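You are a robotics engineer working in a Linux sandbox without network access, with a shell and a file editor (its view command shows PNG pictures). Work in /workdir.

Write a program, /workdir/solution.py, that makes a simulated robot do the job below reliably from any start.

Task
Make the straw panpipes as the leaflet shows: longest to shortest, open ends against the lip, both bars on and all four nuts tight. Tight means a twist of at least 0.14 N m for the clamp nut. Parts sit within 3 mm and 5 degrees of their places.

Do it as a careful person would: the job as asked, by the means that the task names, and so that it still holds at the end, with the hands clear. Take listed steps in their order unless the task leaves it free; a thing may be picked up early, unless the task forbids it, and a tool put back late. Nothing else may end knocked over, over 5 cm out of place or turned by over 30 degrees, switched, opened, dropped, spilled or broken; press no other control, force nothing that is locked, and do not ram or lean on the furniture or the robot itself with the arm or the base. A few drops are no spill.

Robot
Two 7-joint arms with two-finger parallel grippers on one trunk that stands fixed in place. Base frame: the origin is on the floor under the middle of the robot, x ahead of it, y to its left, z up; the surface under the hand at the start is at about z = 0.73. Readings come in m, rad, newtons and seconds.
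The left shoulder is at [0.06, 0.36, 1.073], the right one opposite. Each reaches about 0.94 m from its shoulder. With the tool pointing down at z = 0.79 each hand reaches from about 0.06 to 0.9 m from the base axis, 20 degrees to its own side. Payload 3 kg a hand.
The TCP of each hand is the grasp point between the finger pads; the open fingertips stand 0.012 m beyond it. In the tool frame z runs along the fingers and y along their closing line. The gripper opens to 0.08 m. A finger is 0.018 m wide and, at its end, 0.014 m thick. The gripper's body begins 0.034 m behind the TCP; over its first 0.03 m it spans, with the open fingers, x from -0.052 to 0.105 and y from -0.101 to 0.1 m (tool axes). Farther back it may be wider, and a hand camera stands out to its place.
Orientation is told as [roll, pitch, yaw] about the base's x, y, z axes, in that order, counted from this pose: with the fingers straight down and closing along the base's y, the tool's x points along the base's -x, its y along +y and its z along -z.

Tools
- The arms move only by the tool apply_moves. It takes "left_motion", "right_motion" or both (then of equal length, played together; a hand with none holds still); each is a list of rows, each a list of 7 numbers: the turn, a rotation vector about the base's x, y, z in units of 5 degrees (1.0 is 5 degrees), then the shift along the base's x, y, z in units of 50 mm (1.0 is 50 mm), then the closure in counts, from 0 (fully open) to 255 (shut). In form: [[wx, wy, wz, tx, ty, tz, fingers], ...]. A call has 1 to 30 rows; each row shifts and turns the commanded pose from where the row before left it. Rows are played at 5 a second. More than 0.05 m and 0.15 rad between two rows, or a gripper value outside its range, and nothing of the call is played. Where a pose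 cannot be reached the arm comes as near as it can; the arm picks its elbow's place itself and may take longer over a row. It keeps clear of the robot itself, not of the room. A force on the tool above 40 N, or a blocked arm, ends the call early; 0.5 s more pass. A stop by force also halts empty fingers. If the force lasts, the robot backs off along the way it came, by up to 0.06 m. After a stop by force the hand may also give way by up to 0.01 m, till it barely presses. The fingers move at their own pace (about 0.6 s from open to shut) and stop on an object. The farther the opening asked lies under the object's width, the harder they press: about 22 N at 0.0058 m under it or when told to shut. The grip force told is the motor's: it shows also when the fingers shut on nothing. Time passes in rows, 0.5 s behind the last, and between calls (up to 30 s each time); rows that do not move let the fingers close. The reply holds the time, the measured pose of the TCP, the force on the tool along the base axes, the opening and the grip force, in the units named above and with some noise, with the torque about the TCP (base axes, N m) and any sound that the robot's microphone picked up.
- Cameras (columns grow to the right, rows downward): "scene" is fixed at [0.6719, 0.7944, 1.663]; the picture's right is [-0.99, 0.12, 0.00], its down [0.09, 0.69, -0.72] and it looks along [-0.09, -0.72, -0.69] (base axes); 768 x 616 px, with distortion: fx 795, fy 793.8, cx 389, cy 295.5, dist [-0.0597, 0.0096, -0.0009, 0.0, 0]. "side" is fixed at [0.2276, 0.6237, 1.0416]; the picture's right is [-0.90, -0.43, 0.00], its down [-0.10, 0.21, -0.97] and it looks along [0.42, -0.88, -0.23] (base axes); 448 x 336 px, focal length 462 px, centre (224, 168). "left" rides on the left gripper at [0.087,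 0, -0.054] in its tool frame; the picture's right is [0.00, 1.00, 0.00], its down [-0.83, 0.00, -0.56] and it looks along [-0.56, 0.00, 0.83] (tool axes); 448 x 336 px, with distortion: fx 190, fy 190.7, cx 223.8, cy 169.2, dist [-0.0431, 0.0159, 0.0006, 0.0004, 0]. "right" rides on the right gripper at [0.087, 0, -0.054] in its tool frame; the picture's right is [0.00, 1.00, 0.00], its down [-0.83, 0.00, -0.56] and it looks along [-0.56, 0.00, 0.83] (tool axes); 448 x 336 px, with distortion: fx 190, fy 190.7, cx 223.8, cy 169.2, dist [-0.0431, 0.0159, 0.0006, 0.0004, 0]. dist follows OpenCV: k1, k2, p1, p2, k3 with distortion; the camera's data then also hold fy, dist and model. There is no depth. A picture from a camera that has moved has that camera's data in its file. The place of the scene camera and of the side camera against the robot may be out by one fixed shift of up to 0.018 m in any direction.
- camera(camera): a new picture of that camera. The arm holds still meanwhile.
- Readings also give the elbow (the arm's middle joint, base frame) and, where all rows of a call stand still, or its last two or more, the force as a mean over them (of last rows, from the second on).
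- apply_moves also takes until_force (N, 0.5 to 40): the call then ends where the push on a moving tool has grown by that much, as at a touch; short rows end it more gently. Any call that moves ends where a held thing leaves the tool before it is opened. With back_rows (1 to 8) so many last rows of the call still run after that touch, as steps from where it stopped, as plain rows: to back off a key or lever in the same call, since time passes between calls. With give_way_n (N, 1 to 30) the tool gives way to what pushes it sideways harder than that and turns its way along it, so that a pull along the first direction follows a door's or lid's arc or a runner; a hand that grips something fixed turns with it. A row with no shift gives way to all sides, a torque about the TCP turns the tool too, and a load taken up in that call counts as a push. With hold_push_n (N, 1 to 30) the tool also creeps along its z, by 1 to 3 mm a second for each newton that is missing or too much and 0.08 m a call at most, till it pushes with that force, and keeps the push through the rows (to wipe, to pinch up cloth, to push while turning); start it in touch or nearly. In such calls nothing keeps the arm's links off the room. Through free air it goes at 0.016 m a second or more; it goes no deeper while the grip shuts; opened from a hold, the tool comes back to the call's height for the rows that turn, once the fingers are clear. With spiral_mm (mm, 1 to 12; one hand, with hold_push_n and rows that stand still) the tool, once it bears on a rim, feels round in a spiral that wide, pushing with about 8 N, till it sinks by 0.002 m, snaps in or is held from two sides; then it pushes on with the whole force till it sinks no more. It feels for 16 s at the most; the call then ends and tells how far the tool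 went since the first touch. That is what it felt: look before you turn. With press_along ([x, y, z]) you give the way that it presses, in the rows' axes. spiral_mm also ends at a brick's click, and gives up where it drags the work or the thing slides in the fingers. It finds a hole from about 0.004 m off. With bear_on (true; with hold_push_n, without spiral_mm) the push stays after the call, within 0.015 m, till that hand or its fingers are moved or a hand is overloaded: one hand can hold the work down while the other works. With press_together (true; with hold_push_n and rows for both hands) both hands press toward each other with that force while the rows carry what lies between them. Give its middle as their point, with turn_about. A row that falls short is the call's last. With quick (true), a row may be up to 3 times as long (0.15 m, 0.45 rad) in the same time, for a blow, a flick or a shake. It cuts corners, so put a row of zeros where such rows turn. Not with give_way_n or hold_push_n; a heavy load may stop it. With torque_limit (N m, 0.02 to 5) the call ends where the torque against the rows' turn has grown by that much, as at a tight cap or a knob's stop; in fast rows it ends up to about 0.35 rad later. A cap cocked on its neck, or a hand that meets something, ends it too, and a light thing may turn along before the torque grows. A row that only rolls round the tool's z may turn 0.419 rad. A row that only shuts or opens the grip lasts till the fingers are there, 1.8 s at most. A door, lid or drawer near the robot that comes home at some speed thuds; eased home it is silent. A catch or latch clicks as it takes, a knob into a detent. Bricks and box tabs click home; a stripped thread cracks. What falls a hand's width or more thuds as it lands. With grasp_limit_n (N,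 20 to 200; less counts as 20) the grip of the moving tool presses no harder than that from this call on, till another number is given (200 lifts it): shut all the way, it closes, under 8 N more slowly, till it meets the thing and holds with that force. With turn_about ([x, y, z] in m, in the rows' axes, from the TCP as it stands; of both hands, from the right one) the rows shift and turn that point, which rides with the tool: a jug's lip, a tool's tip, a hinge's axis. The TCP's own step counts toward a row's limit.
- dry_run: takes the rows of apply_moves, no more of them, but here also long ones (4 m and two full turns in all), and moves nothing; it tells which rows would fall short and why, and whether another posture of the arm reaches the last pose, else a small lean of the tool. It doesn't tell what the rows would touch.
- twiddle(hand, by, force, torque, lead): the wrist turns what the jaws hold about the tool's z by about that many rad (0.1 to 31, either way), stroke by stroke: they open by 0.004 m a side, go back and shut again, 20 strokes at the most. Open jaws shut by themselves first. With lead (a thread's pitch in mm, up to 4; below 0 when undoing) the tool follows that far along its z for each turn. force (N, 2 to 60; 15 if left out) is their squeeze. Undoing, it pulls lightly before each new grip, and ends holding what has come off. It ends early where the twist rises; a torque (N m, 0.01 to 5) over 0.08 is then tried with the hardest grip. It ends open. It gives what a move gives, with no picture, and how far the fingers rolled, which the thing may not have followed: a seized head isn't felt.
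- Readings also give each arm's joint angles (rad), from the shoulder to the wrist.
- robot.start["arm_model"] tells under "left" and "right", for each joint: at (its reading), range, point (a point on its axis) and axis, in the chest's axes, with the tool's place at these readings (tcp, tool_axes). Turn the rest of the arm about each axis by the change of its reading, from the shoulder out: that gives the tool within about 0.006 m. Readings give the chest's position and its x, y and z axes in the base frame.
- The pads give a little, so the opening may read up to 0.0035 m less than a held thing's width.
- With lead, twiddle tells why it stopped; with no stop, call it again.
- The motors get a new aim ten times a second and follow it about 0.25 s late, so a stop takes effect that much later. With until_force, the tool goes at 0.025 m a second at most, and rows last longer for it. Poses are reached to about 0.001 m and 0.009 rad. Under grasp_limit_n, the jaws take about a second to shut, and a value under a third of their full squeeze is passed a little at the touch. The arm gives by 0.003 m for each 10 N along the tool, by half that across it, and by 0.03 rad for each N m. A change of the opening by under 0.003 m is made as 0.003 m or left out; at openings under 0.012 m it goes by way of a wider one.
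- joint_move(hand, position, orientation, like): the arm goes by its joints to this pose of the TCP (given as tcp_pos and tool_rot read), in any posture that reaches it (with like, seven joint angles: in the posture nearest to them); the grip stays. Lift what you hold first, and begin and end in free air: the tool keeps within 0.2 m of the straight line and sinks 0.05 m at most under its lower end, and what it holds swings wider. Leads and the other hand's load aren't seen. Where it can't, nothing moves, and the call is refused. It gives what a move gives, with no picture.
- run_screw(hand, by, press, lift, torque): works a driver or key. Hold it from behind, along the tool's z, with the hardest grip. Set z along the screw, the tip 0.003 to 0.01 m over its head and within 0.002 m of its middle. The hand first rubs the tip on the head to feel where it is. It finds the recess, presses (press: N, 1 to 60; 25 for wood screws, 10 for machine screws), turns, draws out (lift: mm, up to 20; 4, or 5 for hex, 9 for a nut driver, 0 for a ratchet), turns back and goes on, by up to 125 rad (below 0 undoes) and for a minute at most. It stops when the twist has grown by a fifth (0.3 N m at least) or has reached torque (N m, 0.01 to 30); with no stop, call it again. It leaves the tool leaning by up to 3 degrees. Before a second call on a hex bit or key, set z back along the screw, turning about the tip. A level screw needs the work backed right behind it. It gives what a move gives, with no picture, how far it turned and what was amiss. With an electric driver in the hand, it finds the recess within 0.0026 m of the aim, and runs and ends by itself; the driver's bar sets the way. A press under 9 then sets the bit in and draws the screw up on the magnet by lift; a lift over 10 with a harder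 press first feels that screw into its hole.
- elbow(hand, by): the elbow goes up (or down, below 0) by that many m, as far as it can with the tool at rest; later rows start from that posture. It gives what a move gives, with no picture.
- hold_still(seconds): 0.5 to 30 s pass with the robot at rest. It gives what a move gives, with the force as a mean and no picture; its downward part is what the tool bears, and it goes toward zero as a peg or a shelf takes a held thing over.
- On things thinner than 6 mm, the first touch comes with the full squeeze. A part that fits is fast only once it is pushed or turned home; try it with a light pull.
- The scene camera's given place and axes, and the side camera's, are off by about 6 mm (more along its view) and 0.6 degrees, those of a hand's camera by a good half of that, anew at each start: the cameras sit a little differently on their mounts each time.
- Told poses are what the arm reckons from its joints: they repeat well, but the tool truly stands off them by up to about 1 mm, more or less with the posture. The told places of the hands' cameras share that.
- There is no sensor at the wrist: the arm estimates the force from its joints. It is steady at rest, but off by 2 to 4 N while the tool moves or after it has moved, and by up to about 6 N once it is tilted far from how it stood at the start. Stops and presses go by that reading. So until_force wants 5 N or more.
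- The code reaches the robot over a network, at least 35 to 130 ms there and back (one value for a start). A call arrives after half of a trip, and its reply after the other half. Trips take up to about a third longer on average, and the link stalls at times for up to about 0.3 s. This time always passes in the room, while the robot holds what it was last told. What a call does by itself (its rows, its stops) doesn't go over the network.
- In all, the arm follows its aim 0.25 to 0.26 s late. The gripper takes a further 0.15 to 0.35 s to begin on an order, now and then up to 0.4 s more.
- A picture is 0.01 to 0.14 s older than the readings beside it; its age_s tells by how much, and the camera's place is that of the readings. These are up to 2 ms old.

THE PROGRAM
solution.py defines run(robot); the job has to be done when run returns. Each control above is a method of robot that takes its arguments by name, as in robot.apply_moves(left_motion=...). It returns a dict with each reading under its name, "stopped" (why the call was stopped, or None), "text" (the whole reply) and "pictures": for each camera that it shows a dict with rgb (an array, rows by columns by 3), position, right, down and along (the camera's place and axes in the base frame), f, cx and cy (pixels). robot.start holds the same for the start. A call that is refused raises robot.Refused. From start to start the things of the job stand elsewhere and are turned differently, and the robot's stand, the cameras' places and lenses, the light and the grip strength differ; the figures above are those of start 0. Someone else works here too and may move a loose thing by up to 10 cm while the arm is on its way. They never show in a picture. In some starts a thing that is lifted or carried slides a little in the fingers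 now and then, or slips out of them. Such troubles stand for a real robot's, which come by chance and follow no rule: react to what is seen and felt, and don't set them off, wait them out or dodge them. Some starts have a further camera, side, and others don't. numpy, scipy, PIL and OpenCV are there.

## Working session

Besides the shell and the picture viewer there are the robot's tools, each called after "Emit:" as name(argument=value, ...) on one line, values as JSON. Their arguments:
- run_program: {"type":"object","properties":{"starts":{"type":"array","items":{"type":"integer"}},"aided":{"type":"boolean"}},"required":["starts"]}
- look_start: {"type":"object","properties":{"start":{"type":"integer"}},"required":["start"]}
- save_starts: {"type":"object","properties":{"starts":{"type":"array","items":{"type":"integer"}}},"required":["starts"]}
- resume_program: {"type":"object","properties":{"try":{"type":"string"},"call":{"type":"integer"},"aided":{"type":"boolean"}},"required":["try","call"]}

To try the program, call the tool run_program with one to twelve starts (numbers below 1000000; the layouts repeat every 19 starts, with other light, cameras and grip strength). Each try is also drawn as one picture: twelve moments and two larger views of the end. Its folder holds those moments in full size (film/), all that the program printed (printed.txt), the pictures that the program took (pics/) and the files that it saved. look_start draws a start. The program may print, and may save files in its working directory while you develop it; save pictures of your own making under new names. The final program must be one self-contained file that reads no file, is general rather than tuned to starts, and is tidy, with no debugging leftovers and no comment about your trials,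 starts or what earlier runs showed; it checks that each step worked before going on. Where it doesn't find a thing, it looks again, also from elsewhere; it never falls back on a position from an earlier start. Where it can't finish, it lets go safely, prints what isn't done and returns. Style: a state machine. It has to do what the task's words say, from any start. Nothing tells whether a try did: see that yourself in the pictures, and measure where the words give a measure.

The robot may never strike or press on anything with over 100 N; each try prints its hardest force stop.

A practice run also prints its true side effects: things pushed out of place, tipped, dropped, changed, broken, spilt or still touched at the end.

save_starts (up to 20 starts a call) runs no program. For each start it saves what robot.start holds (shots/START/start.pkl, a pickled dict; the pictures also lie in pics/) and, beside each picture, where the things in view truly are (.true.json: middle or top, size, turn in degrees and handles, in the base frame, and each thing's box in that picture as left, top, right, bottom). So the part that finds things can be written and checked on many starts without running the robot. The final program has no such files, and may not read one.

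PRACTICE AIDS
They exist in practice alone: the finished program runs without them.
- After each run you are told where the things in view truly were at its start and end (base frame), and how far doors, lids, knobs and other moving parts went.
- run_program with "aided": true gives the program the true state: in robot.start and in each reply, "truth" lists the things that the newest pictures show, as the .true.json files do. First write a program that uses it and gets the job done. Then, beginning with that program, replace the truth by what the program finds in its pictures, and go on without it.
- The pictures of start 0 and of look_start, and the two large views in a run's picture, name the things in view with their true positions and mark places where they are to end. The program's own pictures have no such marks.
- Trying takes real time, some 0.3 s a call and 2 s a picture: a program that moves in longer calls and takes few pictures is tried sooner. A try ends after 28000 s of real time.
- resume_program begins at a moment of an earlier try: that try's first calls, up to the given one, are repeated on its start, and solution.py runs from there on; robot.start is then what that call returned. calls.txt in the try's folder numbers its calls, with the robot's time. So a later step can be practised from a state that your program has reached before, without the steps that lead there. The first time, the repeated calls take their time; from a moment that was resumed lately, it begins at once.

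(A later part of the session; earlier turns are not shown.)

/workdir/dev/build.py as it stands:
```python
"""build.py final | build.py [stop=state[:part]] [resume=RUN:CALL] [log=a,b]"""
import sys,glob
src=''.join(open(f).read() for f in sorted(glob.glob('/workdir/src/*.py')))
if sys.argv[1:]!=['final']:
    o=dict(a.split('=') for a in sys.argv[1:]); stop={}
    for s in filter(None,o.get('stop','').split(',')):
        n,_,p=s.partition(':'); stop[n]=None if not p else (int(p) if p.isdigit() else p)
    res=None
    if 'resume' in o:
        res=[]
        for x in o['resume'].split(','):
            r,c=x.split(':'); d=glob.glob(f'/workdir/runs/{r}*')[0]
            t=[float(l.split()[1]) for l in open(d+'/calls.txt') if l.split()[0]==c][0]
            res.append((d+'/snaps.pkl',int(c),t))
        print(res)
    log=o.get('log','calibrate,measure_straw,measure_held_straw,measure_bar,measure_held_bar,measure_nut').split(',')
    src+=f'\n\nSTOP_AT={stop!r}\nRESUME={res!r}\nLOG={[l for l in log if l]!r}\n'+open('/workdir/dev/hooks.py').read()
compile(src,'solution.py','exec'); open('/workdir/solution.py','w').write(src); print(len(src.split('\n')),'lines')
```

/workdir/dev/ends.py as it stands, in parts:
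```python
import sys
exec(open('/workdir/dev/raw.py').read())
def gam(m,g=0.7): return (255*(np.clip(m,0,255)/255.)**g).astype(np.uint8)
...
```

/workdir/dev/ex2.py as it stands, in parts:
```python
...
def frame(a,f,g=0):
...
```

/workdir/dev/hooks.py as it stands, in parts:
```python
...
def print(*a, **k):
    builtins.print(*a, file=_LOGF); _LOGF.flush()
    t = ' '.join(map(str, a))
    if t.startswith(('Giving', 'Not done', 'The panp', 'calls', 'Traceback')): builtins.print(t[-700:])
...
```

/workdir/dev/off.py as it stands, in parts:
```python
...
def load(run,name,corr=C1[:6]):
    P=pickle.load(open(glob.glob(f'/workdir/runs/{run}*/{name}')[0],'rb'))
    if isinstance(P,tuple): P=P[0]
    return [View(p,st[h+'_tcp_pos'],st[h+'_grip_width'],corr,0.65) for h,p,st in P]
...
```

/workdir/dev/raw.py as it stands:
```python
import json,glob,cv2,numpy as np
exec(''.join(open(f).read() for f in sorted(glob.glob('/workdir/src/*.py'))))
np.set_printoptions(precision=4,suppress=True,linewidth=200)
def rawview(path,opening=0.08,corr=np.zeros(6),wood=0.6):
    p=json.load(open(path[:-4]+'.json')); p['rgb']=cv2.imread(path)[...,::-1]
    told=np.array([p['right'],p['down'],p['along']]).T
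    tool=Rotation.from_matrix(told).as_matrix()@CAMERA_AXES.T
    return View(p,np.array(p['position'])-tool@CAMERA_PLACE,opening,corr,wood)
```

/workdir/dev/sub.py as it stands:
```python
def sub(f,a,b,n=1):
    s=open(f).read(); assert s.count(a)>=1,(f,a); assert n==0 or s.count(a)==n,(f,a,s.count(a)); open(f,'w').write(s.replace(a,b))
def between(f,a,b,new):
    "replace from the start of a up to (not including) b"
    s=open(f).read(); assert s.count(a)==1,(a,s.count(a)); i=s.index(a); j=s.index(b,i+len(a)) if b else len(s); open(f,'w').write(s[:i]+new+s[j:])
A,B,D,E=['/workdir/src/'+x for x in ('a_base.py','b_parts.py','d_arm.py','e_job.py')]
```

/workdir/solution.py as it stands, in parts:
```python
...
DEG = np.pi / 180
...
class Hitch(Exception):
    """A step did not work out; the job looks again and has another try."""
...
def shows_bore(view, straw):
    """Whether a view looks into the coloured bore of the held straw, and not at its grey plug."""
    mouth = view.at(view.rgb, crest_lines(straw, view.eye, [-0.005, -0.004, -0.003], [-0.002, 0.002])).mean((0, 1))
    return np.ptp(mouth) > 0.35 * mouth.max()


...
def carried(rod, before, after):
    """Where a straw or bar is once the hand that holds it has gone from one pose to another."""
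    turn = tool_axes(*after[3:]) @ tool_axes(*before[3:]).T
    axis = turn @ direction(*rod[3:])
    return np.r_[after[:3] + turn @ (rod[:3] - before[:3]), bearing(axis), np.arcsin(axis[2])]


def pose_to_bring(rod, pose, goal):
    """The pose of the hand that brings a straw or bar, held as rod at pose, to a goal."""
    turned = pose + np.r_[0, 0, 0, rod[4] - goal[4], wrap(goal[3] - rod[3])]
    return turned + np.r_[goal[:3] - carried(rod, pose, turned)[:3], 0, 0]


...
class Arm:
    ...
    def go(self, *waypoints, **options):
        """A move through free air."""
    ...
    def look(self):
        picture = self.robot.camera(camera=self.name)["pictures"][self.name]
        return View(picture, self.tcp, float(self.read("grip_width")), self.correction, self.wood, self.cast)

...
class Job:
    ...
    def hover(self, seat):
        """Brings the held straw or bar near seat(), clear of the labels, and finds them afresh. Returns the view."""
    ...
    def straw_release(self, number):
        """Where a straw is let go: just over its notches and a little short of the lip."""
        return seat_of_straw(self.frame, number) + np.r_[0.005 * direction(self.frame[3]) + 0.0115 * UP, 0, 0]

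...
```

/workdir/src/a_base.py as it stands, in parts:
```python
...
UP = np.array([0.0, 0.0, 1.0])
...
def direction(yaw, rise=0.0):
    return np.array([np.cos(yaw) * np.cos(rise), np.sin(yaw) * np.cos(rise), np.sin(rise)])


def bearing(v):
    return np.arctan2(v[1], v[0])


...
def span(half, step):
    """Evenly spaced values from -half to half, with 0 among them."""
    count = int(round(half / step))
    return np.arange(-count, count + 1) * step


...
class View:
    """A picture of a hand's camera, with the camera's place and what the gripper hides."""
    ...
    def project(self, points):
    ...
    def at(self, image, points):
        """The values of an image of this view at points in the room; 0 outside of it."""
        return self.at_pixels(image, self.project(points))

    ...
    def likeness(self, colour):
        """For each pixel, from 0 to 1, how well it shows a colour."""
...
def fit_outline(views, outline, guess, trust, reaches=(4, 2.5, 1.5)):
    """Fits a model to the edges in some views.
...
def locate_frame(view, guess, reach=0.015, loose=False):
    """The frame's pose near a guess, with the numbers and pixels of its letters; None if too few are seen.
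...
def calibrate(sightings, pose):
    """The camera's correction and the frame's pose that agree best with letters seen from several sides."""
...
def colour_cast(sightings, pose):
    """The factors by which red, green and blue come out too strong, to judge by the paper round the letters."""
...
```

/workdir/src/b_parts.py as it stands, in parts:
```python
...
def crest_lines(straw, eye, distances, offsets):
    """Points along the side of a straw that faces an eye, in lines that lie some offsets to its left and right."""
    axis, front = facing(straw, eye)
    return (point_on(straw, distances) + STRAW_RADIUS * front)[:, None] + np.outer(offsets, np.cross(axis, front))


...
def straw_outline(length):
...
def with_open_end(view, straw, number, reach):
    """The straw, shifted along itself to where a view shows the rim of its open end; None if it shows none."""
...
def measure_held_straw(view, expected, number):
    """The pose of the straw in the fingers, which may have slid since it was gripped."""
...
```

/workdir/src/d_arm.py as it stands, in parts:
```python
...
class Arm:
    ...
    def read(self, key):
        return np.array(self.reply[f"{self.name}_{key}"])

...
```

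View /tmp/m.png

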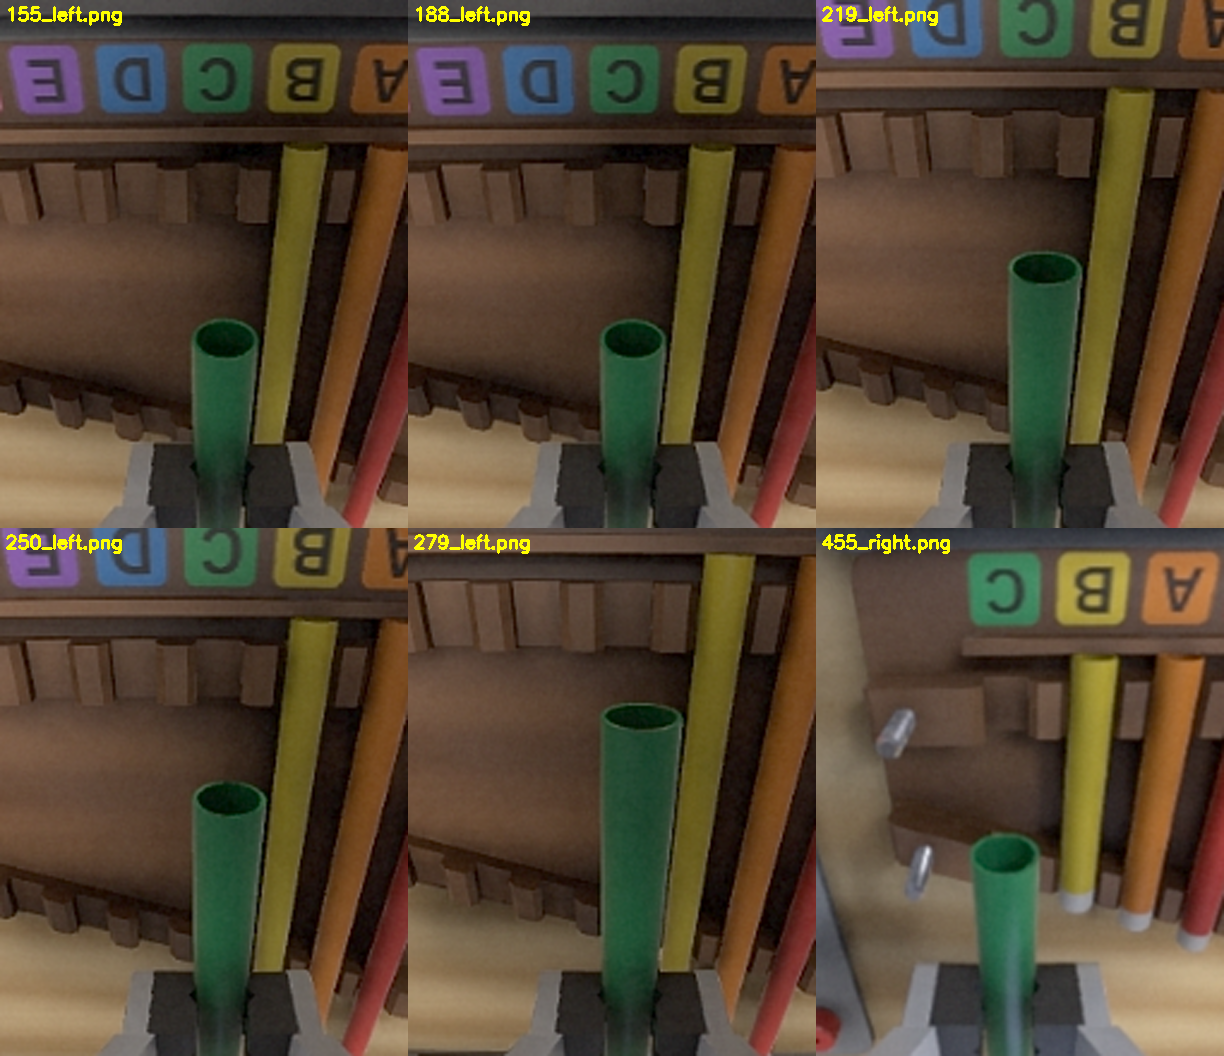

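```bash
cd /workdir; cat > dev/held126.py <<'E'
exec(open('/workdir/dev/raw.py').read())
ims=[]
for n,grip in ((155,.039),(188,.039),(219,.053),(250,.053),(279,.067)):
    v=rawview(f'/workdir/runs/055_start126/pics/{n}_left.png',0.011)
    yaw=bearing(v.tool[:,1])-np.pi/2
    exp=np.r_[v.tcp-0.008*UP-grip*direction(yaw),yaw,0.0]
    a=with_open_end(v,exp,3,0.025)
    out=[n,'first',None if a is None else ((a-exp)*1000).round(1)]
    if a is not None:
        b,share=fit_outline([v],straw_outline(0.04),a,[0.001,0.001,0.0005,0.01,0.02])
        c=with_open_end(v,b,3,0.01)
        out+=['fit',((b-exp)*1000).round(1),'share %.2f'%share,'last',None if c is None else ((c-exp)*1000).round(1)]
        pts=straw_outline(0.04)(b,v.eye)[0]
    print(*out)
    d=np.arange(-0.014,0.02,0.001); lines=crest_lines(exp,v.eye,d,span(0.003,0.0015))
    print('   like',(v.at(v.likeness('green'),lines).mean(1)*9).round().astype(int)); print('   v',(v.at(v.hsv[...,2].copy(),lines).mean(1)*100).round().astype(int))
E
python3 dev/held126.py
```

```text
155 first [7.7 0.  0.  0.  0. ] fit [ 7.7 -0.2  0.  -0.2  0.1] share 0.17 last [ 7.4 -0.2  0.  -0.2  0.1]
   like [0 0 0 0 0 0 3 1 0 1 1 1 2 5 5 5 5 5 5 5 5 5 5 5 5 5 5 5 5 5 5 5 5 6]
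   v [15 15 14 15 14 14 14 11  9  9  9 10 13 20 20 20 20 20 20 20 19 18 18 18 18 18 18 18 17 17 18 17 16 16]
188 first [7.9 0.  0.  0.  0. ] fit [ 7.9 -0.2  0.  -0.2  0.1] share 0.17 last [ 7.5 -0.2  0.  -0.2  0.1]
   like [0 0 0 0 0 0 3 2 0 1 1 1 2 5 5 5 5 5 5 5 5 5 5 5 5 5 5 5 5 5 6 6 6 6]
   v [15 15 14 14 14 13 14 12  9  9  9  9 12 18 19 19 19 19 19 19 19 18 18 17 17 16 17 17 16 16 17 17 16 15]
219 first [0.1 0.  0.  0.  0. ] fit [0.1 0.1 0.1 0.4 3.5] share 0.06 last [0.1 0.1 0.1 0.4 3.5]
   like [0 0 0 0 0 0 0 0 0 1 0 0 1 4 5 5 5 5 5 5 5 5 5 5 5 5 5 5 5 5 5 5 5 5]
   v [13 14 16 17 18 18 17 17 16 14 10 10 11 15 19 20 20 20 20 20 20 20 20 21 20 19 19 19 19 18 18 18 18 18]
250 first [1.3 0.  0.  0.  0. ] fit [1.2 0.5 0.1 0.  2.9] share 0.06 last [0.8 0.5 0.1 0.  2.9]
   like [0 0 0 0 0 0 0 0 0 1 1 0 0 2 5 5 5 5 5 5 5 5 5 5 5 5 5 5 5 5 5 5 5 5]
   v [12 14 15 16 17 18 17 17 16 14 12  9 10 12 17 19 19 19 19 19 19 19 19 19 19 19 19 18 18 18 18 18 18 17]
279 first [1.7 0.  0.  0.  0. ] fit [1.7 0.  0.  0.  0. ] share 0.00 last [1.8 0.  0.  0.  0. ]
   like [0 0 0 0 0 0 0 0 0 0 0 0 1 0 2 4 5 5 5 5 5 5 5 5 5 5 5 5 5 5 5 5 5 5]
   v [19 18 17 16 16 13  9 12 13 14 14 14 14 10 11 15 16 16 16 16 17 16 17 17 18 18 17 18 18 18 18 18 18 17]
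```

```bash
cd /workdir; cat > dev/held126.py <<'E'
exec(open('/workdir/dev/raw.py').read())
F=sorted((f for f in glob.glob('/workdir/runs/055_start126/pics/*_left.png') if '/000_' not in f),key=lambda f:int(f.split('/')[-1].split('_')[0]))
fr=np.array([0.592,-0.170,0.736,0.0]); S=[]
for f in F[:8]:
    v=rawview(f); o=locate_frame(v,fr,0.02); print(f.split('/')[-1],v.tcp,o and len(o[1]))
    if o: S.append((v,*o[1:]))
corr,fr,sc=calibrate(S,fr); cast=colour_cast(S,fr); print(corr*1000,fr,sc,cast)
ims=[]
for n,grip in ((155,.039),(188,.039),(219,.053),(250,.053),(279,.067)):
    p=f'/workdir/runs/055_start126/pics/{n}_left.png'; v=rawview(p,0.011,corr)
    j=json.load(open(p[:-4]+'.json')); j['rgb']=cv2.imread(p)[...,::-1]; v=View(j,v.tcp,0.011,corr,0.6,cast)
    yaw=bearing(v.tool[:,1])-np.pi/2
    exp=np.r_[v.tcp-0.008*UP-grip*direction(yaw),yaw,0.0]
    a=with_open_end(v,exp,3,0.025)
    out=[n,'first',None if a is None else ((a-exp)*1000).round(1)]
    if a is not None:
        b,share=fit_outline([v],straw_outline(0.04),a,[0.001,0.001,0.0005,0.01,0.02])
        c=with_open_end(v,b,3,0.01)
        out+=['fit',((b-exp)*1000).round(1),'share %.2f'%share,'last',None if c is None else ((c-exp)*1000).round(1)]
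        m=cv2.resize((255*(np.clip(v.rgb,0,255)/255.)**0.7).astype(np.uint8),None,fx=4,fy=4,interpolation=cv2.INTER_CUBIC)
        for s,col in ((a,(255,0,0)),(b,(0,255,255))):
            for q in v.project(straw_outline(0.04)(s,v.eye)[0]): cv2.circle(m,tuple(int(x) for x in ((q+.5)*4-.5).round()),2,col,-1)
        ims.append(m[480:1000,780:1030])
    print(*out, '| measure_held_straw', measure_held_straw(v,exp,3) is not None)
cv2.imwrite('/tmp/m.png',np.hstack(ims)[...,::-1])
E
python3 dev/held126.py
```

```text
129_left.png [ 0.5854 -0.1625  0.9083] 11
131_left.png [ 0.5379 -0.2696  0.8233] None
134_left.png [ 0.5622 -0.2533  0.8229] 6
136_left.png [ 0.588  -0.1747  0.824 ] 5
138_left.png [0.591  0.0082 0.8231] 4
140_left.png [ 0.5839 -0.0084  0.8237] None
143_left.png [ 0.6343 -0.1703  0.8222] 11
145_left.png [0.5861 0.3317 0.9155] None
[-4.2638 -0.8644 -4.1773 -6.5548  1.8136 -5.4444] [ 0.5924 -0.1698  0.7362  0.0096] 0.12251145970660104 [0.9999 0.9912 1.029 ]
155 first [-0.5 -0.   0.   0.   0. ] fit [-0.5  0.3  0.5  0.4  9.6] share 0.08 last [-0.6  0.3  0.5  0.4  9.6] | measure_held_straw False
188 first [-0.6 -0.   0.   0.   0. ] fit [-0.6  0.4  0.5  0.6  9.4] share 0.33 last [-0.7  0.4  0.5  0.6  9.4] | measure_held_straw False
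219 first [-1. -0.  0.  0.  0.] fit [-1.1  0.5  0.7  0.7 16.9] share 0.31 last [-1.3  0.5  0.7  0.7 16.9] | measure_held_straw False
250 first [-0.4 -0.   0.   0.   0. ] fit [-0.4  0.5  0.7  0.5 16.5] share 0.38 last [-0.4  0.5  0.7  0.5 16.5] | measure_held_straw False
279 first [-0.4 -0.   0.   0.   0. ] fit [-0.4  0.6  0.7  0.3 16.7] share 0.88 last [-0.4  0.6  0.7  0.3 16.7] | measure_held_straw True
```

View /tmp/m.png

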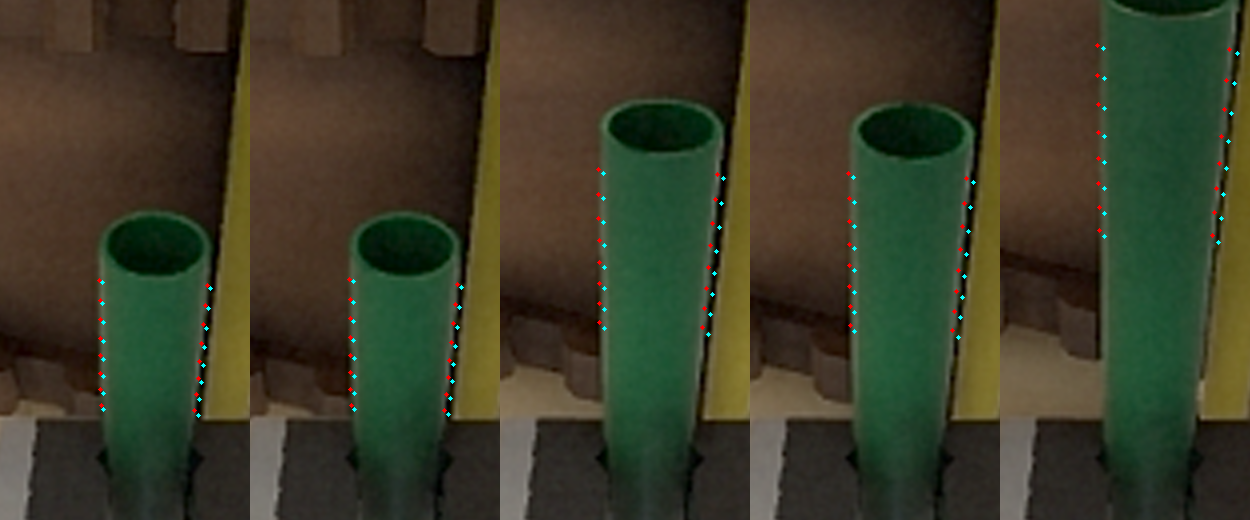

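```bash
cd /workdir; python3 - <<'E'
exec(open('/workdir/dev/sub.py').read())
between(E,'''    def lay_straw(self):''','''        release = pose_to_bring(straw, now, self.straw_release(number))''','''    def check_held_straw(self, view):
        """The pose of the straw in the fingers; a second look, from aside, gets it clear of its neighbour's edge."""
        arm = self.arm
        for again in (False, True):
            if again:
                arm.go(arm.pose + np.r_[0.02 * direction(self.frame[3] - np.pi / 2), 0, 0])
                view = arm.look()
            expected = carried(*self.held, arm.now)
            straw = measure_held_straw(view, expected, self.part) if arm.holds_something else None
            if straw is not None:
                break
        else:
            raise Hitch("the straw is not in the fingers as it was")
        if not shows_bore(view, straw):
            raise Hitch("the straw is held the wrong way round")
        return np.r_[straw[:3], expected[3], straw[4] if abs(straw[4]) > 2 * DEG else 0.0]

    def lay_straw(self):
        arm, number = self.arm, self.part
        straw = self.check_held_straw(self.hover(lambda: self.straw_release(number)))
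        now = arm.now
''')
E
python3 dev/build.py final; awk 'length>120{print FILENAME": "FNR}' solution.py; diff dev/final_v3.py solution.py; cp solution.py dev/final_v4.py
```

```text
1826 lines
1441,1447c1441,1452
<     def lay_straw(self):
<         arm, number = self.arm, self.part
<         view = self.hover(lambda: self.straw_release(number))
<         now = arm.now
<         expected = carried(*self.held, now)
<         straw = measure_held_straw(view, expected, number) if arm.holds_something else None
<         if straw is None:
---
>     def check_held_straw(self, view):
>         """The pose of the straw in the fingers; a second look, from aside, gets it clear of its neighbour's edge."""
>         arm = self.arm
>         for again in (False, True):
>             if again:
>                 arm.go(arm.pose + np.r_[0.02 * direction(self.frame[3] - np.pi / 2), 0, 0])
>                 view = arm.look()
>             expected = carried(*self.held, arm.now)
>             straw = measure_held_straw(view, expected, self.part) if arm.holds_something else None
>             if straw is not None:
>                 break
>         else:
1451,1452c1456,1461
<         straw[3] = expected[3]
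<         straw[4] = straw[4] if abs(straw[4]) > 2 * DEG else 0.0
---
>         return np.r_[straw[:3], expected[3], straw[4] if abs(straw[4]) > 2 * DEG else 0.0]
> 
>     def lay_straw(self):
>         arm, number = self.arm, self.part
>         straw = self.check_held_straw(self.hover(lambda: self.straw_release(number)))
>         now = arm.now
```

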